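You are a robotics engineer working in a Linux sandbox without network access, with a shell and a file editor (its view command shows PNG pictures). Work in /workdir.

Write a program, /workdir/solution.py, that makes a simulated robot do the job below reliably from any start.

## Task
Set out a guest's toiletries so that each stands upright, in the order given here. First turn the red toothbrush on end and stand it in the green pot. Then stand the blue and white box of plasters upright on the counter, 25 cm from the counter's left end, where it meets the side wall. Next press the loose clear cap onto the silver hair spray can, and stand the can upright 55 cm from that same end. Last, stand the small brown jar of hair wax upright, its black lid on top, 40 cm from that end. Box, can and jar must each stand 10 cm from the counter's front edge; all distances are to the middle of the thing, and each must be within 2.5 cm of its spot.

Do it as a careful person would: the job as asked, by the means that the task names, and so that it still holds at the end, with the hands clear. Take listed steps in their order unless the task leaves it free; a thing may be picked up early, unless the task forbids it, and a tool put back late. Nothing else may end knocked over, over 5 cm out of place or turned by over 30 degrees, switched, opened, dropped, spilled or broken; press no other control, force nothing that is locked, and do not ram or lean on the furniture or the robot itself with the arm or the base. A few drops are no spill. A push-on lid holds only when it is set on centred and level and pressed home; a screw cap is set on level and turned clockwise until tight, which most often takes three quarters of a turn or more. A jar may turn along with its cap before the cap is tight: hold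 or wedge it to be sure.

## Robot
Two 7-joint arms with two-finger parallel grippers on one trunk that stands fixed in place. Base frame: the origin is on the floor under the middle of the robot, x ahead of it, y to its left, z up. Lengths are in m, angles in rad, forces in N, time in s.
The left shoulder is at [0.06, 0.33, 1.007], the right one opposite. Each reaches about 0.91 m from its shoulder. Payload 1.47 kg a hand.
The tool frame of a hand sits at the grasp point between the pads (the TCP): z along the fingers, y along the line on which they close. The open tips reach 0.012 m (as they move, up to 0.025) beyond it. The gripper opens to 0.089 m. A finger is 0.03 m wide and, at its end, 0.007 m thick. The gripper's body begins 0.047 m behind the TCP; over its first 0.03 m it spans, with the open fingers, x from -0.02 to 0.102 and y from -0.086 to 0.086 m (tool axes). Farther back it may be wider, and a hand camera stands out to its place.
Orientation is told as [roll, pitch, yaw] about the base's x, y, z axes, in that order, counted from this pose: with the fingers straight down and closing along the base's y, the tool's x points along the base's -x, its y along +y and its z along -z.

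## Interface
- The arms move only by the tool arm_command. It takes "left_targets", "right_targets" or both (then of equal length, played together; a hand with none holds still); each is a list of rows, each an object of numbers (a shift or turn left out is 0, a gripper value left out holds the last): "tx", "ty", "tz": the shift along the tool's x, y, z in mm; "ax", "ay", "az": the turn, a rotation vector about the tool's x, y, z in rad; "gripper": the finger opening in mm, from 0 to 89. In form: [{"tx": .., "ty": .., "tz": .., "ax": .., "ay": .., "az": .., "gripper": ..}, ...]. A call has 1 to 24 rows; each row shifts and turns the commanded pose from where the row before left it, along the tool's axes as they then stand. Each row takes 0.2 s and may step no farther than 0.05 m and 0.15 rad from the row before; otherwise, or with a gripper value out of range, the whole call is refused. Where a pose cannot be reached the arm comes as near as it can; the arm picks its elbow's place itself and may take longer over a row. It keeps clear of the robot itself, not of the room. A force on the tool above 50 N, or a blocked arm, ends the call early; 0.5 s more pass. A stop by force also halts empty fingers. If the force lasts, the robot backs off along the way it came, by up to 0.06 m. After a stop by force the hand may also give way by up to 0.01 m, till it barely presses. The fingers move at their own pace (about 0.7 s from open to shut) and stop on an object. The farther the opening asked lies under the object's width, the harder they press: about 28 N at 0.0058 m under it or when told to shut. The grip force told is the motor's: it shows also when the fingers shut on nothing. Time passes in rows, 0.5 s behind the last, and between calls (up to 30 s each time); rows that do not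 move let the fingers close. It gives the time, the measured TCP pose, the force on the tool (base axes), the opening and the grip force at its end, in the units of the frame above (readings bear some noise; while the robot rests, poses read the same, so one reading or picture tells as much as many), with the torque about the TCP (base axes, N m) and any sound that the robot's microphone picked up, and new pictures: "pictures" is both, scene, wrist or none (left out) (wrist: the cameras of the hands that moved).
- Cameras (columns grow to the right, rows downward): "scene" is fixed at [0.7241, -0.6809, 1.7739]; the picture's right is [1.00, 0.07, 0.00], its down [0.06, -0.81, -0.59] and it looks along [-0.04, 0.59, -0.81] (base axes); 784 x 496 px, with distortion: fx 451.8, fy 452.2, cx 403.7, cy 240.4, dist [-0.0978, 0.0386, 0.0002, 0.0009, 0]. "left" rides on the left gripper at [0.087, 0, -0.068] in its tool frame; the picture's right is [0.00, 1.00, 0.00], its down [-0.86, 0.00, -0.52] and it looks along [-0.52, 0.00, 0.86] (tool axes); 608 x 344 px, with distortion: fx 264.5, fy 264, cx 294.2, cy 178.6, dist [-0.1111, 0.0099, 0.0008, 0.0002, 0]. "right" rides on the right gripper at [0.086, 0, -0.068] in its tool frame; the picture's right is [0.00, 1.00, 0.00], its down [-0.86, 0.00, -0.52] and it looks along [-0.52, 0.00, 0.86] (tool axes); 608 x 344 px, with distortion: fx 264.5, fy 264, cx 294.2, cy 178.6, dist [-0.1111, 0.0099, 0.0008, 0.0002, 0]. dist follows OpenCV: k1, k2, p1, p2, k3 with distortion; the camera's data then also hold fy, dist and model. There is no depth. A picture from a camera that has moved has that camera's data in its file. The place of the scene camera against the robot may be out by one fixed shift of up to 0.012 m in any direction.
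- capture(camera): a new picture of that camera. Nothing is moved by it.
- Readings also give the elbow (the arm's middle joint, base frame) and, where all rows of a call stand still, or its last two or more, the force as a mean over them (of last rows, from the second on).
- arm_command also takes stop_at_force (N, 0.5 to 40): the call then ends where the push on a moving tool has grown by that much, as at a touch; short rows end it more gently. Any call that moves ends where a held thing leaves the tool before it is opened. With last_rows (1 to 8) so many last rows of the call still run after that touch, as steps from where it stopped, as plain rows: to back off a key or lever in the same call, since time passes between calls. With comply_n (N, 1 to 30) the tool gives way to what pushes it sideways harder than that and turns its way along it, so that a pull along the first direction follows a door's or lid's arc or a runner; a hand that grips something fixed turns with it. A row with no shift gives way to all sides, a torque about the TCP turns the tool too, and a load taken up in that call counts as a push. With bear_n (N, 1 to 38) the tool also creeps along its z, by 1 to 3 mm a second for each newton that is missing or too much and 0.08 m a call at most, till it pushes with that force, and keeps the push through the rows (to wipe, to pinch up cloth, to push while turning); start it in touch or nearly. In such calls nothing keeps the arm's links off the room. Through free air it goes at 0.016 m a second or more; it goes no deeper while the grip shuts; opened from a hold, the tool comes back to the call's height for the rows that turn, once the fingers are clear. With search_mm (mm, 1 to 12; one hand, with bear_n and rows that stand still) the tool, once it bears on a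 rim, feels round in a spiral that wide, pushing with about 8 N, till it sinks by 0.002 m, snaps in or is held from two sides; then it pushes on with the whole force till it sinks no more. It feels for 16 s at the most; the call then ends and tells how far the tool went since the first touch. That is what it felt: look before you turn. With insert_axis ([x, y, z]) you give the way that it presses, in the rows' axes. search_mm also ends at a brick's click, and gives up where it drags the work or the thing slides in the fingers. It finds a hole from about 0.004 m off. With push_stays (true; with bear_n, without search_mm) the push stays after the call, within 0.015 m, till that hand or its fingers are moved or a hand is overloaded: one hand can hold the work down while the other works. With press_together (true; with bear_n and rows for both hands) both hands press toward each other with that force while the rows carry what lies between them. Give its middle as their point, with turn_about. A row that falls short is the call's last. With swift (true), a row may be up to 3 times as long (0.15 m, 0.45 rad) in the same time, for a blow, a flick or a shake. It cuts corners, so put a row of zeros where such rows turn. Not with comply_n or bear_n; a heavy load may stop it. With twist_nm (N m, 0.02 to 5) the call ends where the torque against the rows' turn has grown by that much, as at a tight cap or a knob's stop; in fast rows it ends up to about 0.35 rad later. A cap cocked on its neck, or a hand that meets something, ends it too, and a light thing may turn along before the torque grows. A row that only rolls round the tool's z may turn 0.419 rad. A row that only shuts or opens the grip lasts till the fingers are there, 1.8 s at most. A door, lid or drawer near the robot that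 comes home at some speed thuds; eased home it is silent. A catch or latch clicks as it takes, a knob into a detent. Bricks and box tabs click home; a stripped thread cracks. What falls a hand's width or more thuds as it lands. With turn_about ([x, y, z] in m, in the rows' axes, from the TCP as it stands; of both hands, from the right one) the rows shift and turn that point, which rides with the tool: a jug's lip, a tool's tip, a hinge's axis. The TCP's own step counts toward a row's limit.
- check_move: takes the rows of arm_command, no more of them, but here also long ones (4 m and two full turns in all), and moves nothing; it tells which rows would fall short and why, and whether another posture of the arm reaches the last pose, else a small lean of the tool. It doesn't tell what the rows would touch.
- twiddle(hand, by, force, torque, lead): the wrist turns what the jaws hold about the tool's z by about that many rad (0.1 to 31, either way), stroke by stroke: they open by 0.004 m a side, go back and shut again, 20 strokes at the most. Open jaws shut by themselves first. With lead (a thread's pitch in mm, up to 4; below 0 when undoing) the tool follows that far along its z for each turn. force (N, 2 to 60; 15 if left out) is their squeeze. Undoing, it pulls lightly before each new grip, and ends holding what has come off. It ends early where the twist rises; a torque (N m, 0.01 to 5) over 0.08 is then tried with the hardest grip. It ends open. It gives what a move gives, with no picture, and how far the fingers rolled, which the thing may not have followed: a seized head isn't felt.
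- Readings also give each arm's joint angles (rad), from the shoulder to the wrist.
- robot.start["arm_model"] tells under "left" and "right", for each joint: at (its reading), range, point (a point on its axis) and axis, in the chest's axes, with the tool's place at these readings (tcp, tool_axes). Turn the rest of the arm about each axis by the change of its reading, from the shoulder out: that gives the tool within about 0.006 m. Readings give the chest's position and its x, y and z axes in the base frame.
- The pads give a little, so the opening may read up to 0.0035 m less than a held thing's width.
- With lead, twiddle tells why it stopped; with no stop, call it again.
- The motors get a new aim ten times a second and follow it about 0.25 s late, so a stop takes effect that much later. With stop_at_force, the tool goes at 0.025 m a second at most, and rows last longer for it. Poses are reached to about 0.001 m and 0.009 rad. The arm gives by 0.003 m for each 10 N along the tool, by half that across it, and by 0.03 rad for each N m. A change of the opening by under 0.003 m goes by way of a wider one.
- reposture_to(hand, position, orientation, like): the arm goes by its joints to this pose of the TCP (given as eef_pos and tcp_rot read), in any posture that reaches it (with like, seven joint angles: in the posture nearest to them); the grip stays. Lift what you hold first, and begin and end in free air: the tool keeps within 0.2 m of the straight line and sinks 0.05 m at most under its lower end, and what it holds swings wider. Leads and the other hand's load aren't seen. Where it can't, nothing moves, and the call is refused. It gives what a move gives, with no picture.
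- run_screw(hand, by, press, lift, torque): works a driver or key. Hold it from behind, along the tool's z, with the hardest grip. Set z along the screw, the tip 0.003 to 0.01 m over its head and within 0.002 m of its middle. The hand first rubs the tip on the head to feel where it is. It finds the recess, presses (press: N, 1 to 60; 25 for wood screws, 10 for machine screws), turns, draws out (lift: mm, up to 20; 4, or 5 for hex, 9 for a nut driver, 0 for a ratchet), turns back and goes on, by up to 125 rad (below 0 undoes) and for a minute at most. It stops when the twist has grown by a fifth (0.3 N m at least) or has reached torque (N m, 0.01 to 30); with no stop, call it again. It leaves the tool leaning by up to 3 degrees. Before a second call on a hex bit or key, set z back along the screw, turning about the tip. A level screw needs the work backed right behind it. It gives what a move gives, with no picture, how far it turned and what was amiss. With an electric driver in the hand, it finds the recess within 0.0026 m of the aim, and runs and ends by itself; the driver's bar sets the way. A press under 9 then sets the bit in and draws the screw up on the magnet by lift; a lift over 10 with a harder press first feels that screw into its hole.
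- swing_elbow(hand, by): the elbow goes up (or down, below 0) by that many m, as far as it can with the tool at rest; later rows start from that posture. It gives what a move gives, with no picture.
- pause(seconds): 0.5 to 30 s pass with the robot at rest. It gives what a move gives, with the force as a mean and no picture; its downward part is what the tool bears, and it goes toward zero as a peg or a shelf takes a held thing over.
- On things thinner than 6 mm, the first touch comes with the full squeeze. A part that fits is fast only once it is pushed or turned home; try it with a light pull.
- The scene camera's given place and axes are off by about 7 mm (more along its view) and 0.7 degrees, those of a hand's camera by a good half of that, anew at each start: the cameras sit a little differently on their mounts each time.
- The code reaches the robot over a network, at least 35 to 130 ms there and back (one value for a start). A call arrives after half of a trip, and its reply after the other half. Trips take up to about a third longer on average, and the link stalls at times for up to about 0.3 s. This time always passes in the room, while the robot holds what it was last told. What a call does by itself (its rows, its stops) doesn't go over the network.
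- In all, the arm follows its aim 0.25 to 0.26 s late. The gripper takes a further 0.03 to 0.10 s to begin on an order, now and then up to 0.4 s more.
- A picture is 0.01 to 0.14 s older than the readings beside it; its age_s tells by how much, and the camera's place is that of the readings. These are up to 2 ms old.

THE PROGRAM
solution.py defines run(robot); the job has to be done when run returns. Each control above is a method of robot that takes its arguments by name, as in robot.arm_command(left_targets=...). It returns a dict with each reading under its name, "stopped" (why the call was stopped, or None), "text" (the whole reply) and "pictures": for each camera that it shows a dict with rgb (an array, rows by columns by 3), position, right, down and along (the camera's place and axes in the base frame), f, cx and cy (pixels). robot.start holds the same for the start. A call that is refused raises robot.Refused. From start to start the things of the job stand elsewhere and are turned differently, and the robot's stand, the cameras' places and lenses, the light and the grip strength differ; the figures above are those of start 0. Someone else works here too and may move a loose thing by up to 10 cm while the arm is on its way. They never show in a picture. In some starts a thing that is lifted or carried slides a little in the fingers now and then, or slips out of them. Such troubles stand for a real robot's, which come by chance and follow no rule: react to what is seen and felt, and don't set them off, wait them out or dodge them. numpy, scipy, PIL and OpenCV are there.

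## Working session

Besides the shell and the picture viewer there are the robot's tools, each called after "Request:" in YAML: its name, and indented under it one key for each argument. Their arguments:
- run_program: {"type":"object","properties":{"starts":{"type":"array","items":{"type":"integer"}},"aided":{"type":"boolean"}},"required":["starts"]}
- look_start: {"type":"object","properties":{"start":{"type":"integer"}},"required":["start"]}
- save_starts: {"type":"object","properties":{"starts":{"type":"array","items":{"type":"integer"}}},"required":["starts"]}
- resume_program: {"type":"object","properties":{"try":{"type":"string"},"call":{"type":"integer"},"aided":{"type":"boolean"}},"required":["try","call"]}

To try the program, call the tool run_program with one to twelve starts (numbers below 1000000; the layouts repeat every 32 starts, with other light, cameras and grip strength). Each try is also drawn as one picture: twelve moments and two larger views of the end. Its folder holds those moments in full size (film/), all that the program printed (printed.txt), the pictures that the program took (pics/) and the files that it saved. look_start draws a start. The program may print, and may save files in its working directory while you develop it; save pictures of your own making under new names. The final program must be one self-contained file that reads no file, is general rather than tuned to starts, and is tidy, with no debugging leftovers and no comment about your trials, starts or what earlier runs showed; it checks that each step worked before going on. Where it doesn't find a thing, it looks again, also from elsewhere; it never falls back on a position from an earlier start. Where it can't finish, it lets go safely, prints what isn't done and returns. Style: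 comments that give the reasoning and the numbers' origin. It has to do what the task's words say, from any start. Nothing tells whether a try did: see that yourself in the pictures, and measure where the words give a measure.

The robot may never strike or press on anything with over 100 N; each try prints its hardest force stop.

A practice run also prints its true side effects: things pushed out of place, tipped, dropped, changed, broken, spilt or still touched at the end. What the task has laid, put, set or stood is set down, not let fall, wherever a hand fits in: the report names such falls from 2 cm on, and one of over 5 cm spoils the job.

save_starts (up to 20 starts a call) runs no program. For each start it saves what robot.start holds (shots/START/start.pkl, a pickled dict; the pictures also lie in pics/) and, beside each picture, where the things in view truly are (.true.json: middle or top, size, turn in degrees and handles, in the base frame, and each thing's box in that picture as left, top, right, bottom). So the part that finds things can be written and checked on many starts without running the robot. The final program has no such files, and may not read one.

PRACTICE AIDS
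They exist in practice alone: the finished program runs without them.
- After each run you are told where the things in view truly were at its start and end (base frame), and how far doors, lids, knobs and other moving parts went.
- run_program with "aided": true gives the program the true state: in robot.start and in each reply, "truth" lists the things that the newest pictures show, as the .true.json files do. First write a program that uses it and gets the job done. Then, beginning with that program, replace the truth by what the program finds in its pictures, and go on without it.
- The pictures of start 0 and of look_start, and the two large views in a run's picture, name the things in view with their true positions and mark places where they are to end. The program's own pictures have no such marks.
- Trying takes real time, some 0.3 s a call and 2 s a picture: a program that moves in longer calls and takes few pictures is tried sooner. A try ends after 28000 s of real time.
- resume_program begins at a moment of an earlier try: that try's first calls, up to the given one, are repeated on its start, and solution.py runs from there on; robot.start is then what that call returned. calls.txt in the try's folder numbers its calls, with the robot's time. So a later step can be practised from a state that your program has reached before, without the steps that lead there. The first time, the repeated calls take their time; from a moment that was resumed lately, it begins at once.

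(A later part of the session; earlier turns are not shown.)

Request:
run_program:
  starts: [3092,3093,3094,3095,3096,3097,3098,3099,3100,3101,3102,3103]

```text
start 3092: the program ran to its end; ended at 254 s after 126 calls; force stops 0; side effects: none; picture: runs/073_start3092/film.png
truly, at the start (base frame, m): toothbrush middle [0.474, -0.263, 0.824], turned 114.0 degrees; toothbrush pot top [0.601, -0.283, 0.822], turned 57.0 degrees; box of plasters middle [0.416, 0.337, 0.868], turned -40.0 degrees; short counter top [0.765, 0.22, 0.816], turned -90.0 degrees; hair spray can middle [0.432, -0.004, 0.91], turned -139.0 degrees; hair wax tin middle [0.58, 0.13, 0.85], turned -90.0 degrees; spray button middle [0.432, -0.004, 1.013], slid to -0.0 (shut 0.0, open 0.003); wax tin lid middle [0.58, 0.13, 0.88], turned -90.0 degrees; hair spray cap middle [0.58, 0.23, 0.846], turned -90.0 degrees; toothbrush pot middle [0.601, -0.283, 0.866], turned 57.0 degrees
truly, at the end (base frame, m): toothbrush middle [0.6, -0.257, 0.917], turned 91.0 degrees; toothbrush pot top [0.601, -0.283, 0.822], turned 57.0 degrees; box of plasters middle [0.479, 0.29, 0.868], turned -90.0 degrees; short counter top [0.765, 0.22, 0.816], turned -90.0 degrees; hair spray can middle [0.481, -0.02, 0.91], turned -123.0 degrees; hair wax tin middle [0.482, 0.128, 0.85], turned -60.0 degrees; spray button middle [0.481, -0.02, 1.013], slid to -0.0 (shut 0.0, open 0.003); hair spray cap middle [0.481, -0.02, 0.997], turned -101.0 degrees; wax tin lid middle [0.482, 0.128, 0.88], turned -60.0 degrees; nail brush middle [0.73, 0.13, 0.833], turned -5.0 degrees; sponge middle [0.73, 0.02, 0.832]
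truly, parts that move: spray button slides from 0 (shut) to 3 (open) mm: -0 at the start, -0 to -0 on the way, -0 at the end; left cupboard door turns from 0 (shut) to 95 (open) degrees: 0 at the start, 0 to 0 on the way, 0 at the end; soap pump slides from 0 (shut) to 15 (open) mm: -0 at the start, -0 to -0 on the way, -0 at the end; drain stopper slides from 0 (shut) to 11 (open) mm: -0 at the start, -0 to -0 on the way, -0 at the end; top towel drawer slides from 0 (shut) to 400 (open) mm: 0 at the start, 0 to 0 on the way, 0 at the end; second towel drawer slides from 0 (shut) to 400 (open) mm: 0 at the start, 0 to 0 on the way, 0 at the end
Done: the toothbrush stands in the pot, and box, capped can and jar stand on their spots.

start 3093: the program ran to its end; ended at 333 s after 156 calls; force stops 0; side effects: none; picture: runs/073_start3093/film.png
truly, at the start (base frame, m): toothbrush middle [0.442, -0.184, 0.824], turned -65.0 degrees; toothbrush pot top [0.568, -0.051, 0.822], turned 175.0 degrees; box of plasters middle [0.504, 0.253, 0.868], turned -40.0 degrees; short counter top [0.765, 0.27, 0.816], turned -90.0 degrees; hair spray can middle [0.51, 0.033, 0.91], turned -167.0 degrees; hair wax tin middle [0.58, 0.18, 0.85], turned -90.0 degrees; spray button middle [0.51, 0.033, 1.013], slid to -0.0 (shut 0.0, open 0.003); toothbrush pot middle [0.568, -0.051, 0.866], turned 175.0 degrees; wax tin lid middle [0.58, 0.18, 0.88], turned -90.0 degrees
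truly, at the end (base frame, m): toothbrush middle [0.567, -0.025, 0.916], turned 91.0 degrees; toothbrush pot top [0.568, -0.051, 0.822], turned 175.0 degrees; box of plasters middle [0.481, 0.33, 0.868], turned -91.0 degrees; short counter top [0.765, 0.27, 0.816], turned -90.0 degrees; hair spray can middle [0.478, 0.035, 0.91], turned -137.0 degrees; hair wax tin middle [0.48, 0.178, 0.85], turned -90.0 degrees; spray button middle [0.478, 0.035, 1.013], slid to -0.0 (shut 0.0, open 0.003); hair spray cap middle [0.478, 0.035, 0.997], turned -73.0 degrees; wax tin lid middle [0.48, 0.178, 0.88], turned -90.0 degrees; toothbrush pot middle [0.568, -0.051, 0.866], turned 175.0 degrees; nail brush middle [0.73, 0.18, 0.833], turned -5.0 degrees; sponge middle [0.73, 0.07, 0.832]
truly, parts that move: spray button slides from 0 (shut) to 3 (open) mm: -0 at the start, -0 to -0 on the way, -0 at the end; left cupboard door turns from 0 (shut) to 95 (open) degrees: 0 at the start, 0 to 0 on the way, 0 at the end; soap pump slides from 0 (shut) to 15 (open) mm: -0 at the start, -0 to -0 on the way, -0 at the end; top towel drawer slides from 0 (shut) to 400 (open) mm: 0 at the start, 0 to 0 on the way, 0 at the end; second towel drawer slides from 0 (shut) to 400 (open) mm: 0 at the start, 0 to 0 on the way, 0 at the end
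Starting anew, as the brush slipped out of the fingers.
Done: the toothbrush stands in the pot, and box, capped can and jar stand on their spots.

start 3094: the program ran to its end; ended at 275 s after 130 calls; force stops 0; side effects: none; picture: runs/073_start3094/film.png
truly, at the start (base frame, m): toothbrush middle [0.467, -0.377, 0.824], turned 78.0 degrees; toothbrush pot top [0.564, -0.278, 0.822], turned 101.0 degrees; box of plasters middle [0.527, 0.397, 0.868], turned -40.0 degrees; short counter top [0.715, 0.22, 0.816], turned -90.0 degrees; hair spray can middle [0.433, -0.054, 0.91], turned 82.0 degrees; hair wax tin middle [0.53, 0.13, 0.85], turned -90.0 degrees; spray button middle [0.433, -0.054, 1.013], slid to -0.0 (shut 0.0, open 0.003); wax tin lid middle [0.53, 0.13, 0.88], turned -90.0 degrees; toothbrush pot middle [0.564, -0.278, 0.866], turned 101.0 degrees; hair spray cap middle [0.53, 0.23, 0.846], turned -90.0 degrees
truly, at the end (base frame, m): toothbrush middle [0.571, -0.253, 0.916], turned 76.0 degrees; toothbrush pot top [0.564, -0.278, 0.822], turned 101.0 degrees; box of plasters middle [0.432, 0.285, 0.868], turned -90.0 degrees; short counter top [0.715, 0.22, 0.816], turned -90.0 degrees; hair spray can middle [0.439, -0.015, 0.91], turned 82.0 degrees; hair wax tin middle [0.432, 0.131, 0.85], turned -90.0 degrees; spray button middle [0.439, -0.015, 1.013], slid to -0.0 (shut 0.0, open 0.003); hair spray cap middle [0.439, -0.015, 0.997], turned -177.0 degrees; wax tin lid middle [0.432, 0.131, 0.88], turned -90.0 degrees; nail brush middle [0.68, 0.13, 0.833], turned -5.0 degrees; sponge middle [0.68, 0.02, 0.832]; toothbrush pot middle [0.564, -0.278, 0.866], turned 101.0 degrees
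truly, parts that move: spray button slides from 0 (shut) to 3 (open) mm: -0 at the start, -0 to -0 on the way, -0 at the end; left cupboard door turns from 0 (shut) to 95 (open) degrees: 0 at the start, 0 to 0 on the way, 0 at the end; drain stopper slides from 0 (shut) to 11 (open) mm: -0 at the start, -0 to -0 on the way, -0 at the end; soap pump slides from 0 (shut) to 15 (open) mm: -0 at the start, -0 to -0 on the way, -0 at the end; top towel drawer slides from 0 (shut) to 400 (open) mm: 0 at the start, 0 to 0 on the way, 0 at the end; second towel drawer slides from 0 (shut) to 400 (open) mm: 0 at the start, 0 to 0 on the way, 0 at the end
Done: the toothbrush stands in the pot, and box, capped can and jar stand on their spots.

start 3095: the program ran to its end; ended at 356 s after 171 calls; force stops 0; side effects: none; picture: runs/073_start3095/film.png
truly, at the start (base frame, m): toothbrush middle [0.331, -0.076, 0.824], turned 107.0 degrees; toothbrush pot top [0.498, -0.16, 0.822], turned -79.0 degrees; box of plasters middle [0.579, 0.479, 0.868], turned -40.0 degrees; short counter top [0.665, 0.22, 0.816], turned -90.0 degrees; hair spray can middle [0.396, 0.142, 0.91], turned -107.0 degrees; hair wax tin middle [0.48, 0.13, 0.85], turned -90.0 degrees; spray button middle [0.396, 0.142, 1.013], slid to -0.0 (shut 0.0, open 0.003); hair spray cap middle [0.48, 0.23, 0.846], turned -90.0 degrees; wax tin lid middle [0.48, 0.13, 0.88], turned -90.0 degrees; toothbrush pot middle [0.498, -0.16, 0.866], turned -79.0 degrees
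truly, at the end (base frame, m): toothbrush middle [0.506, -0.135, 0.916], turned 75.0 degrees; box of plasters middle [0.378, 0.289, 0.868], turned 89.0 degrees; short counter top [0.665, 0.22, 0.816], turned -90.0 degrees; hair spray can middle [0.378, -0.02, 0.91], turned 118.0 degrees; hair wax tin middle [0.378, 0.131, 0.85], turned -90.0 degrees; spray button middle [0.378, -0.02, 1.013], slid to -0.0 (shut 0.0, open 0.003); hair spray cap middle [0.378, -0.02, 0.997], turned 136.0 degrees; wax tin lid middle [0.378, 0.131, 0.88], turned -90.0 degrees; nail brush middle [0.63, 0.13, 0.833], turned -5.0 degrees; sponge middle [0.63, 0.02, 0.832]; toothbrush pot middle [0.498, -0.16, 0.866], turned -79.0 degrees
truly, parts that move: spray button slides from 0 (shut) to 3 (open) mm: -0 at the start, -0 to -0 on the way, -0 at the end; top towel drawer slides from 0 (shut) to 400 (open) mm: 0 at the start, 0 to 0 on the way, 0 at the end; left cupboard door turns from 0 (shut) to 95 (open) degrees: 0 at the start, 0 to 0 on the way, 0 at the end; soap pump slides from 0 (shut) to 15 (open) mm: -0 at the start, -0 to -0 on the way, -0 at the end; shower gel bottle flip lid turns from 0 (shut) to 150 (open) degrees: -0 at the start, -0 to -0 on the way, -0 at the end; conditioner bottle flip lid turns from 0 (shut) to 150 (open) degrees: -0 at the start, -0 to -0 on the way, -0 at the end; cream cleaner flip lid turns from 0 (shut) to 150 (open) degrees: -0 at the start, -0 to -0 on the way, -0 at the end; second towel drawer slides from 0 (shut) to 400 (open) mm: 0 at the start, 0 to 0 on the way, 0 at the end
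Starting anew, as the brush slipped out of the fingers.
Starting anew, as the fingers missed the brush.
Done: the toothbrush stands in the pot, and box, capped can and jar stand on their spots.

start 3096: the program ran to its end; ended at 260 s after 129 calls; force stops 0; side effects: none; picture: runs/073_start3096/film.png
truly, at the start (base frame, m): toothbrush middle [0.422, -0.329, 0.824], turned -86.0 degrees; toothbrush pot top [0.585, -0.424, 0.822], turned 99.0 degrees; box of plasters middle [0.692, 0.487, 0.868], turned -40.0 degrees; short counter top [0.765, 0.22, 0.816], turned -90.0 degrees; hair spray can middle [0.508, -0.02, 0.91], turned -130.0 degrees; hair wax tin middle [0.58, 0.13, 0.85], turned -90.0 degrees; spray button middle [0.508, -0.02, 1.013], slid to -0.0 (shut 0.0, open 0.003); wax tin lid middle [0.58, 0.13, 0.88], turned -90.0 degrees; hair spray cap middle [0.58, 0.23, 0.846], turned -90.0 degrees
truly, at the end (base frame, m): toothbrush middle [0.599, -0.446, 0.917], turned -60.0 degrees; toothbrush pot top [0.585, -0.424, 0.822], turned 99.0 degrees; box of plasters middle [0.481, 0.282, 0.868], turned -90.0 degrees; short counter top [0.765, 0.22, 0.816], turned -90.0 degrees; hair spray can middle [0.48, -0.019, 0.91], turned -130.0 degrees; hair wax tin middle [0.482, 0.131, 0.85], turned -90.0 degrees; spray button middle [0.48, -0.019, 1.013], slid to -0.0 (shut 0.0, open 0.003); hair spray cap middle [0.48, -0.019, 0.997], turned -178.0 degrees; wax tin lid middle [0.482, 0.131, 0.88], turned -90.0 degrees; nail brush middle [0.73, 0.13, 0.833], turned -5.0 degrees; toothbrush pot middle [0.585, -0.424, 0.866], turned 99.0 degrees; sponge middle [0.73, 0.02, 0.832]
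truly, parts that move: spray button slides from 0 (shut) to 3 (open) mm: -0 at the start, -0 to -0 on the way, -0 at the end; left cupboard door turns from 0 (shut) to 95 (open) degrees: 0 at the start, 0 to 0 on the way, 0 at the end; soap pump slides from 0 (shut) to 15 (open) mm: -0 at the start, -0 to -0 on the way, -0 at the end; drain stopper slides from 0 (shut) to 11 (open) mm: -0 at the start, -0 to -0 on the way, -0 at the end; shower gel bottle flip lid turns from 0 (shut) to 150 (open) degrees: -0 at the start, -0 to -0 on the way, -0 at the end; conditioner bottle flip lid turns from 0 (shut) to 150 (open) degrees: -0 at the start, -0 to -0 on the way, -0 at the end; top towel drawer slides from 0 (shut) to 400 (open) mm: 0 at the start, 0 to 0 on the way, 0 at the end; second towel drawer slides from 0 (shut) to 400 (open) mm: 0 at the start, 0 to 0 on the way, 0 at the end
Done: the toothbrush stands in the pot, and box, capped can and jar stand on their spots.

start 3097: the program ran to its end; ended at 316 s after 153 calls; force stops 0; side effects: none; picture: runs/073_start3097/film.png
truly, at the start (base frame, m): toothbrush middle [0.405, -0.147, 0.824], turned 91.0 degrees; toothbrush pot top [0.409, -0.368, 0.822], turned 78.0 degrees; box of plasters middle [0.414, 0.21, 0.868], turned -40.0 degrees; short counter top [0.715, 0.22, 0.816], turned -90.0 degrees; hair spray can middle [0.575, -0.067, 0.91], turned -10.0 degrees; hair wax tin middle [0.53, 0.13, 0.85], turned -90.0 degrees; spray button middle [0.575, -0.067, 1.013], slid to -0.0 (shut 0.0, open 0.003); wax tin lid middle [0.53, 0.13, 0.88], turned -90.0 degrees; toothbrush pot middle [0.409, -0.368, 0.866], turned 78.0 degrees; hair spray cap middle [0.53, 0.23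, 0.846], turned -90.0 degrees
truly, at the end (base frame, m): toothbrush middle [0.403, -0.342, 0.916], turned 102.0 degrees; toothbrush pot top [0.409, -0.368, 0.822], turned 78.0 degrees; box of plasters middle [0.431, 0.285, 0.868], turned -90.0 degrees; short counter top [0.715, 0.22, 0.816], turned -90.0 degrees; hair spray can middle [0.432, -0.017, 0.91], turned 20.0 degrees; hair wax tin middle [0.432, 0.132, 0.85], turned -90.0 degrees; spray button middle [0.432, -0.017, 1.013], slid to -0.0 (shut 0.0, open 0.003); hair spray cap middle [0.432, -0.017, 0.997], turned 140.0 degrees; wax tin lid middle [0.432, 0.132, 0.88], turned -90.0 degrees; toothbrush pot middle [0.409, -0.368, 0.866], turned 78.0 degrees; nail brush middle [0.68, 0.13, 0.833], turned -5.0 degrees; sponge middle [0.68, 0.02, 0.832]
truly, parts that move: spray button slides from 0 (shut) to 3 (open) mm: -0 at the start, -0 to -0 on the way, -0 at the end; top towel drawer slides from 0 (shut) to 400 (open) mm: 0 at the start, 0 to 0 on the way, 0 at the end; left cupboard door turns from 0 (shut) to 95 (open) degrees: 0 at the start, 0 to 0 on the way, 0 at the end; second towel drawer slides from 0 (shut) to 400 (open) mm: 0 at the start, 0 to 0 on the way, 0 at the end; soap pump slides from 0 (shut) to 15 (open) mm: -0 at the start, -0 to -0 on the way, -0 at the end
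Starting anew, as the brush slipped out of the fingers.
Done: the toothbrush stands in the pot, and box, capped can and jar stand on their spots.

start 3098: the program ran to its end; ended at 267 s after 128 calls; force stops 0; side effects: none; picture: runs/073_start3098/film.png
truly, at the start (base frame, m): toothbrush middle [0.535, -0.418, 0.824], turned 94.0 degrees; toothbrush pot top [0.391, -0.282, 0.822], turned 89.0 degrees; box of plasters middle [0.357, 0.392, 0.868], turned -40.0 degrees; short counter top [0.715, 0.17, 0.816], turned -90.0 degrees; hair spray can middle [0.572, -0.106, 0.91], turned 5.0 degrees; hair wax tin middle [0.53, 0.08, 0.85], turned -90.0 degrees; spray button middle [0.572, -0.106, 1.013], slid to -0.0 (shut 0.0, open 0.003); toothbrush pot middle [0.391, -0.282, 0.866], turned 89.0 degrees; wax tin lid middle [0.53, 0.08, 0.88], turned -90.0 degrees; hair spray cap middle [0.53, 0.18, 0.846], turned -90.0 degrees
truly, at the end (base frame, m): toothbrush middle [0.391, -0.256, 0.916], turned 91.0 degrees; toothbrush pot top [0.391, -0.282, 0.822], turned 89.0 degrees; box of plasters middle [0.429, 0.232, 0.868], turned -120.0 degrees; short counter top [0.715, 0.17, 0.816], turned -90.0 degrees; hair spray can middle [0.429, -0.068, 0.91], turned 50.0 degrees; hair wax tin middle [0.43, 0.081, 0.85], turned -90.0 degrees; spray button middle [0.429, -0.068, 1.013], slid to -0.0 (shut 0.0, open 0.003); hair spray cap middle [0.429, -0.068, 0.997], turned -105.0 degrees; wax tin lid middle [0.43, 0.081, 0.88], turned -90.0 degrees; toothbrush pot middle [0.391, -0.282, 0.866], turned 89.0 degrees; nail brush middle [0.68, 0.08, 0.833], turned -5.0 degrees; sponge middle [0.68, -0.03, 0.832]
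truly, parts that move: spray button slides from 0 (shut) to 3 (open) mm: -0 at the start, -0 to -0 on the way, -0 at the end; soap pump slides from 0 (shut) to 15 (open) mm: -0 at the start, -0 to -0 on the way, -0 at the end; drain stopper slides from 0 (shut) to 11 (open) mm: -0 at the start, -0 to -0 on the way, -0 at the end; left cupboard door turns from 0 (shut) to 95 (open) degrees: 0 at the start, 0 to 0 on the way, 0 at the end; top towel drawer slides from 0 (shut) to 400 (open) mm: 0 at the start, 0 to 0 on the way, 0 at the end; second towel drawer slides from 0 (shut) to 400 (open) mm: 0 at the start, 0 to 0 on the way, 0 at the end
Done: the toothbrush stands in the pot, and box, capped can and jar stand on their spots.

start 3099: the program ran to its end; ended at 278 s after 131 calls; force stops 0; side effects: none; picture: runs/073_start3099/film.png
truly, at the start (base frame, m): toothbrush middle [0.465, -0.421, 0.824], turned 63.0 degrees; box of plasters middle [0.551, 0.385, 0.868], turned -40.0 degrees; short counter top [0.765, 0.17, 0.816], turned -90.0 degrees; hair spray can middle [0.404, -0.105, 0.91], turned -34.0 degrees; hair wax tin middle [0.58, 0.08, 0.85], turned -90.0 degrees; spray button middle [0.404, -0.105, 1.013], slid to -0.0 (shut 0.0, open 0.003); toothbrush pot middle [0.453, -0.233, 0.866], turned -125.0 degrees; wax tin lid middle [0.58, 0.08, 0.88], turned -90.0 degrees; hair spray cap middle [0.58, 0.18, 0.846], turned -90.0 degrees
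truly, at the end (base frame, m): toothbrush middle [0.462, -0.209, 0.916], turned 76.0 degrees; box of plasters middle [0.481, 0.232, 0.868], turned -90.0 degrees; short counter top [0.765, 0.17, 0.816], turned -90.0 degrees; hair spray can middle [0.481, -0.069, 0.91], turned -33.0 degrees; hair wax tin middle [0.482, 0.081, 0.85], turned -90.0 degrees; spray button middle [0.481, -0.069, 1.013], slid to -0.0 (shut 0.0, open 0.003); hair spray cap middle [0.481, -0.069, 0.997], turned -179.0 degrees; wax tin lid middle [0.482, 0.081, 0.88], turned -90.0 degrees; toothbrush pot middle [0.453, -0.233, 0.866], turned -125.0 degrees; nail brush middle [0.73, 0.08, 0.833], turned -5.0 degrees; sponge middle [0.73, -0.03, 0.832]
truly, parts that move: spray button slides from 0 (shut) to 3 (open) mm: -0 at the start, -0 to -0 on the way, -0 at the end; left cupboard door turns from 0 (shut) to 95 (open) degrees: 0 at the start, 0 to 0 on the way, 0 at the end; top towel drawer slides from 0 (shut) to 400 (open) mm: 0 at the start, 0 to 0 on the way, 0 at the end; second towel drawer slides from 0 (shut) to 400 (open) mm: 0 at the start, 0 to 0 on the way, 0 at the end
Done: the toothbrush stands in the pot, and box, capped can and jar stand on their spots.

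start 3100: the program ran to its end; ended at 258 s after 128 calls; force stops 0; side effects: none; picture: runs/073_start3100/film.png
truly, at the start (base frame, m): toothbrush middle [0.53, -0.158, 0.824], turned 3.0 degrees; toothbrush pot top [0.665, -0.321, 0.823], turned 174.0 degrees; box of plasters middle [0.525, 0.144, 0.868], turned -40.0 degrees; short counter top [0.815, 0.17, 0.816], turned -90.0 degrees; hair spray can middle [0.5, -0.088, 0.91], turned 143.0 degrees; hair wax tin middle [0.63, 0.08, 0.85], turned -90.0 degrees; spray button middle [0.5, -0.088, 1.013], slid to -0.0 (shut 0.0, open 0.003); wax tin lid middle [0.63, 0.08, 0.88], turned -90.0 degrees; hair spray cap middle [0.63, 0.18, 0.846], turned -90.0 degrees
truly, at the end (base frame, m): toothbrush middle [0.685, -0.307, 0.917], turned 31.0 degrees; toothbrush pot top [0.664, -0.321, 0.822], turned 174.0 degrees; box of plasters middle [0.531, 0.233, 0.868], turned 90.0 degrees; short counter top [0.815, 0.17, 0.816], turned -90.0 degrees; hair spray can middle [0.533, -0.065, 0.91], turned 143.0 degrees; hair wax tin middle [0.531, 0.084, 0.85], turned -90.0 degrees; spray button middle [0.533, -0.065, 1.013], slid to -0.0 (shut 0.0, open 0.003); hair spray cap middle [0.533, -0.065, 0.997], turned -88.0 degrees; wax tin lid middle [0.531, 0.084, 0.88], turned -90.0 degrees; nail brush middle [0.78, 0.08, 0.833], turned -5.0 degrees; sponge middle [0.78, -0.03, 0.832]
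truly, parts that move: spray button slides from 0 (shut) to 3 (open) mm: -0 at the start, -0 to -0 on the way, -0 at the end; top towel drawer slides from 0 (shut) to 400 (open) mm: 0 at the start, 0 to 0 on the way, 0 at the end; left cupboard door turns from 0 (shut) to 95 (open) degrees: 0 at the start, 0 to 0 on the way, 0 at the end; soap pump slides from 0 (shut) to 15 (open) mm: -0 at the start, -0 to -0 on the way, -0 at the end; drain stopper slides from 0 (shut) to 11 (open) mm: -0 at the start, -0 to -0 on the way, -0 at the end; second towel drawer slides from 0 (shut) to 400 (open) mm: 0 at the start, 0 to 0 on the way, 0 at the end
Done: the toothbrush stands in the pot, and box, capped can and jar stand on their spots.

start 3101: the program ran to its end; ended at 256 s after 123 calls; force stops 0; side effects: none; picture: runs/073_start3101/film.png
truly, at the start (base frame, m): toothbrush middle [0.497, -0.31, 0.824], turned 165.0 degrees; toothbrush pot top [0.597, -0.094, 0.822], turned 39.0 degrees; box of plasters middle [0.559, 0.492, 0.868], turned -40.0 degrees; short counter top [0.765, 0.22, 0.816], turned -90.0 degrees; hair spray can middle [0.565, 0.056, 0.91], turned 154.0 degrees; hair wax tin middle [0.58, 0.13, 0.85], turned -90.0 degrees; spray button middle [0.565, 0.056, 1.013], slid to -0.0 (shut 0.0, open 0.003); wax tin lid middle [0.58, 0.13, 0.88], turned -90.0 degrees; hair spray cap middle [0.58, 0.23, 0.846], turned -90.0 degrees; toothbrush pot middle [0.597, -0.094, 0.866], turned 39.0 degrees
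truly, at the end (base frame, m): toothbrush middle [0.59, -0.069, 0.917], turned 106.0 degrees; toothbrush pot top [0.597, -0.094, 0.822], turned 39.0 degrees; box of plasters middle [0.481, 0.281, 0.868], turned -90.0 degrees; short counter top [0.765, 0.22, 0.816], turned -90.0 degrees; hair spray can middle [0.48, -0.02, 0.91], turned 154.0 degrees; hair wax tin middle [0.481, 0.13, 0.85], turned -75.0 degrees; spray button middle [0.48, -0.02, 1.013], slid to -0.0 (shut 0.0, open 0.003); hair spray cap middle [0.48, -0.02, 0.997], turned -30.0 degrees; wax tin lid middle [0.481, 0.13, 0.88], turned -75.0 degrees; toothbrush pot middle [0.597, -0.094, 0.866], turned 39.0 degrees; nail brush middle [0.73, 0.13, 0.833], turned -5.0 degrees; sponge middle [0.73, 0.02, 0.832]
truly, parts that move: spray button slides from 0 (shut) to 3 (open) mm: -0 at the start, -0 to -0 on the way, -0 at the end; left cupboard door turns from 0 (shut) to 95 (open) degrees: 0 at the start, 0 to 0 on the way, 0 at the end; soap pump slides from 0 (shut) to 15 (open) mm: -0 at the start, -0 to -0 on the way, -0 at the end; top towel drawer slides from 0 (shut) to 400 (open) mm: 0 at the start, 0 to 0 on the way, 0 at the end; second towel drawer slides from 0 (shut) to 400 (open) mm: 0 at the start, 0 to 0 on the way, 0 at the end
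Done: the toothbrush stands in the pot, and box, capped can and jar stand on their spots.

start 3102: the program ran to its end; ended at 306 s after 153 calls; force stops 0; side effects: none; picture: runs/073_start3102/film.png
truly, at the start (base frame, m): toothbrush middle [0.444, -0.19, 0.824], turned -94.0 degrees; toothbrush pot top [0.447, -0.392, 0.822], turned -121.0 degrees; box of plasters middle [0.492, 0.326, 0.868], turned -40.0 degrees; short counter top [0.715, 0.22, 0.816], turned -90.0 degrees; hair spray can middle [0.503, -0.062, 0.91], turned 87.0 degrees; hair wax tin middle [0.53, 0.13, 0.85], turned -90.0 degrees; spray button middle [0.503, -0.062, 1.013], slid to -0.0 (shut 0.0, open 0.003); wax tin lid middle [0.53, 0.13, 0.88], turned -90.0 degrees; hair spray cap middle [0.53, 0.23, 0.846], turned -90.0 degrees; toothbrush pot middle [0.447, -0.392, 0.866], turned -121.0 degrees
truly, at the end (base frame, m): toothbrush middle [0.459, -0.415, 0.916], turned -54.0 degrees; toothbrush pot top [0.447, -0.392, 0.822], turned -121.0 degrees; box of plasters middle [0.429, 0.285, 0.868], turned -90.0 degrees; short counter top [0.715, 0.22, 0.816], turned -90.0 degrees; hair spray can middle [0.427, -0.023, 0.91], turned 117.0 degrees; hair wax tin middle [0.43, 0.129, 0.85], turned -105.0 degrees; spray button middle [0.427, -0.023, 1.013], slid to -0.0 (shut 0.0, open 0.003); hair spray cap middle [0.427, -0.023, 0.997], turned -150.0 degrees; wax tin lid middle [0.43, 0.129, 0.88], turned -105.0 degrees; toothbrush pot middle [0.447, -0.392, 0.866], turned -121.0 degrees; nail brush middle [0.68, 0.13, 0.833], turned -5.0 degrees; sponge middle [0.68, 0.02, 0.832]
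truly, parts that move: spray button slides from 0 (shut) to 3 (open) mm: -0 at the start, -0 to -0 on the way, -0 at the end; left cupboard door turns from 0 (shut) to 95 (open) degrees: 0 at the start, 0 to 0 on the way, 0 at the end; top towel drawer slides from 0 (shut) to 400 (open) mm: 0 at the start, 0 to 0 on the way, 0 at the end; second towel drawer slides from 0 (shut) to 400 (open) mm: 0 at the start, 0 to 0 on the way, 0 at the end; soap pump slides from 0 (shut) to 15 (open) mm: -0 at the start, -0 to -0 on the way, -0 at the end
Starting anew, as the brush slipped out of the fingers.
Done: the toothbrush stands in the pot, and box, capped can and jar stand on their spots.

start 3103: the program ran to its end; ended at 248 s after 124 calls; force stops 0; side effects: none; picture: runs/073_start3103/film.png
truly, at the start (base frame, m): toothbrush middle [0.401, -0.127, 0.824], turned 95.0 degrees; toothbrush pot top [0.541, -0.156, 0.822], turned -124.0 degrees; box of plasters middle [0.582, 0.486, 0.868], turned -40.0 degrees; short counter top [0.765, 0.27, 0.816], turned -90.0 degrees; hair spray can middle [0.535, 0.011, 0.91], turned -137.0 degrees; hair wax tin middle [0.58, 0.18, 0.85], turned -90.0 degrees; spray button middle [0.535, 0.011, 1.013], slid to -0.0 (shut 0.0, open 0.003); toothbrush pot middle [0.541, -0.156, 0.866], turned -124.0 degrees; wax tin lid middle [0.58, 0.18, 0.88], turned -90.0 degrees; hair spray cap middle [0.58, 0.28, 0.846], turned -90.0 degrees
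truly, at the end (base frame, m): toothbrush middle [0.551, -0.132, 0.917], turned 75.0 degrees; toothbrush pot top [0.541, -0.156, 0.822], turned -124.0 degrees; box of plasters middle [0.482, 0.33, 0.868], turned -90.0 degrees; short counter top [0.765, 0.27, 0.816], turned -90.0 degrees; hair spray can middle [0.482, 0.031, 0.91], turned -137.0 degrees; hair wax tin middle [0.483, 0.181, 0.85], turned -90.0 degrees; spray button middle [0.482, 0.031, 1.013], slid to -0.0 (shut 0.0, open 0.003); hair spray cap middle [0.482, 0.031, 0.997], turned -180.0 degrees; wax tin lid middle [0.483, 0.181, 0.88], turned -90.0 degrees; nail brush middle [0.73, 0.18, 0.833], turned -5.0 degrees; sponge middle [0.73, 0.07, 0.832]
truly, parts that move: spray button slides from 0 (shut) to 3 (open) mm: -0 at the start, -0 to -0 on the way, -0 at the end; left cupboard door turns from 0 (shut) to 95 (open) degrees: 0 at the start, 0 to 0 on the way, 0 at the end; soap pump slides from 0 (shut) to 15 (open) mm: -0 at the start, -0 to -0 on the way, -0 at the end; top towel drawer slides from 0 (shut) to 400 (open) mm: 0 at the start, 0 to 0 on the way, 0 at the end; second towel drawer slides from 0 (shut) to 400 (open) mm: 0 at the start, 0 to 0 on the way, 0 at the end
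Done: the toothbrush stands in the pot, and box, capped can and jar stand on their spots.
```

```bash
cd /workdir; for s in 3093 3095 3097 3102; do echo == $s; cat runs/073_start$s/printed.txt | head -20; sed -n 1,50p runs/073_start$s/calls.txt | cut -c1-170; done 2>&1 | head -150
```

```text
== 3093
Starting anew, as the brush slipped out of the fingers.
Done: the toothbrush stands in the pot, and box, capped can and jar stand on their spots.
1 7.7 s arm_command
2 9.2 s arm_command
3 9.3 s capture
4 15.2 s arm_command
5 16.7 s arm_command
6 17.9 s reposture_to
7 18.1 s capture
8 20.8 s arm_command
9 20.9 s capture
10 40.6 s arm_command
11 49.3 s arm_command
12 53.8 s arm_command
13 53.9 s capture
14 54.3 s capture
15 57.3 s arm_command
16 57.4 s capture
17 57.8 s capture
18 59.8 s arm_command
19 62.8 s arm_command
20 62.9 s capture
21 64.4 s arm_command
22 65.9 s arm_command
23 66.7 s arm_command
24 67.8 s arm_command
25 73.5 s arm_command
26 74.3 s arm_command
27 75.5 s arm_command
28 81.1 s arm_command
29 84.6 s arm_command
30 89.3 s arm_command
31 89.5 s capture
32 94.3 s arm_command
33 99.1 s arm_command
34 99.2 s capture
35 107.6 s arm_command
36 112.0 s arm_command
37 112.2 s capture
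38 112.5 s capture
39 115.2 s arm_command
40 115.4 s capture
41 115.7 s capture
42 117.3 s arm_command
43 120.3 s arm_command
44 120.4 s capture
45 121.8 s arm_command
46 123.2 s arm_command
47 124.0 s arm_command
48 125.1 s arm_command
49 130.1 s arm_command
50 135.5 s arm_command
== 3095
Starting anew, as the brush slipped out of the fingers.
Starting anew, as the fingers missed the brush.
Done: the toothbrush stands in the pot, and box, capped can and jar stand on their spots.
1 7.8 s arm_command
2 9.3 s arm_command
3 9.3 s capture
4 15.2 s arm_command
5 16.6 s arm_command
6 16.7 s capture
7 19.4 s arm_command
8 19.5 s capture
9 39.8 s arm_command
10 48.3 s arm_command
11 52.5 s arm_command
12 52.6 s capture
13 53.0 s capture
14 56.3 s arm_command
15 56.4 s capture
16 56.8 s capture
17 59.1 s arm_command
18 62.0 s arm_command
19 62.1 s capture
20 63.8 s arm_command
21 65.2 s arm_command
22 66.0 s arm_command
23 67.2 s arm_command
24 72.6 s arm_command
25 73.4 s arm_command
26 74.6 s arm_command
27 80.1 s arm_command
28 83.1 s arm_command
29 87.6 s arm_command
30 87.9 s capture
31 92.6 s arm_command
32 97.1 s arm_command
33 97.2 s capture
34 104.4 s arm_command
35 108.6 s arm_command
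36 108.7 s capture
37 109.0 s capture
38 111.9 s arm_command
39 112.0 s capture
40 112.2 s capture
41 113.9 s arm_command
42 116.9 s arm_command
43 117.0 s capture
44 118.5 s arm_command
45 119.8 s arm_command
46 120.7 s arm_command
47 121.7 s arm_command
48 122.7 s arm_command
49 124.5 s arm_command
50 130.1 s arm_command
== 3097
Starting anew, as the brush slipped out of the fingers.
Done: the toothbrush stands in the pot, and box, capped can and jar stand on their spots.
1 7.7 s arm_command
2 9.1 s arm_command
3 9.1 s capture
4 15.0 s arm_command
5 16.4 s arm_command
6 16.4 s capture
7 19.1 s arm_command
8 19.2 s capture
9 39.2 s arm_command
10 47.9 s arm_command
11 51.7 s arm_command
12 51.7 s capture
13 52.0 s capture
14 55.3 s arm_command
15 55.4 s capture
16 55.7 s capture
17 57.4 s arm_command
18 60.3 s arm_command
19 60.3 s capture
20 61.8 s arm_command
21 63.2 s arm_command
22 64.0 s arm_command
23 64.9 s arm_command
24 70.6 s arm_command
25 73.3 s arm_command
26 74.0 s arm_command
27 75.2 s arm_command
28 80.7 s arm_command
29 82.5 s arm_command
30 87.0 s arm_command
31 87.0 s capture
32 91.7 s arm_command
33 96.1 s arm_command
34 96.2 s capture
35 106.8 s arm_command
36 111.0 s arm_command
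37 111.0 s capture
38 111.2 s capture
39 114.4 s arm_command
40 114.5 s capture
```

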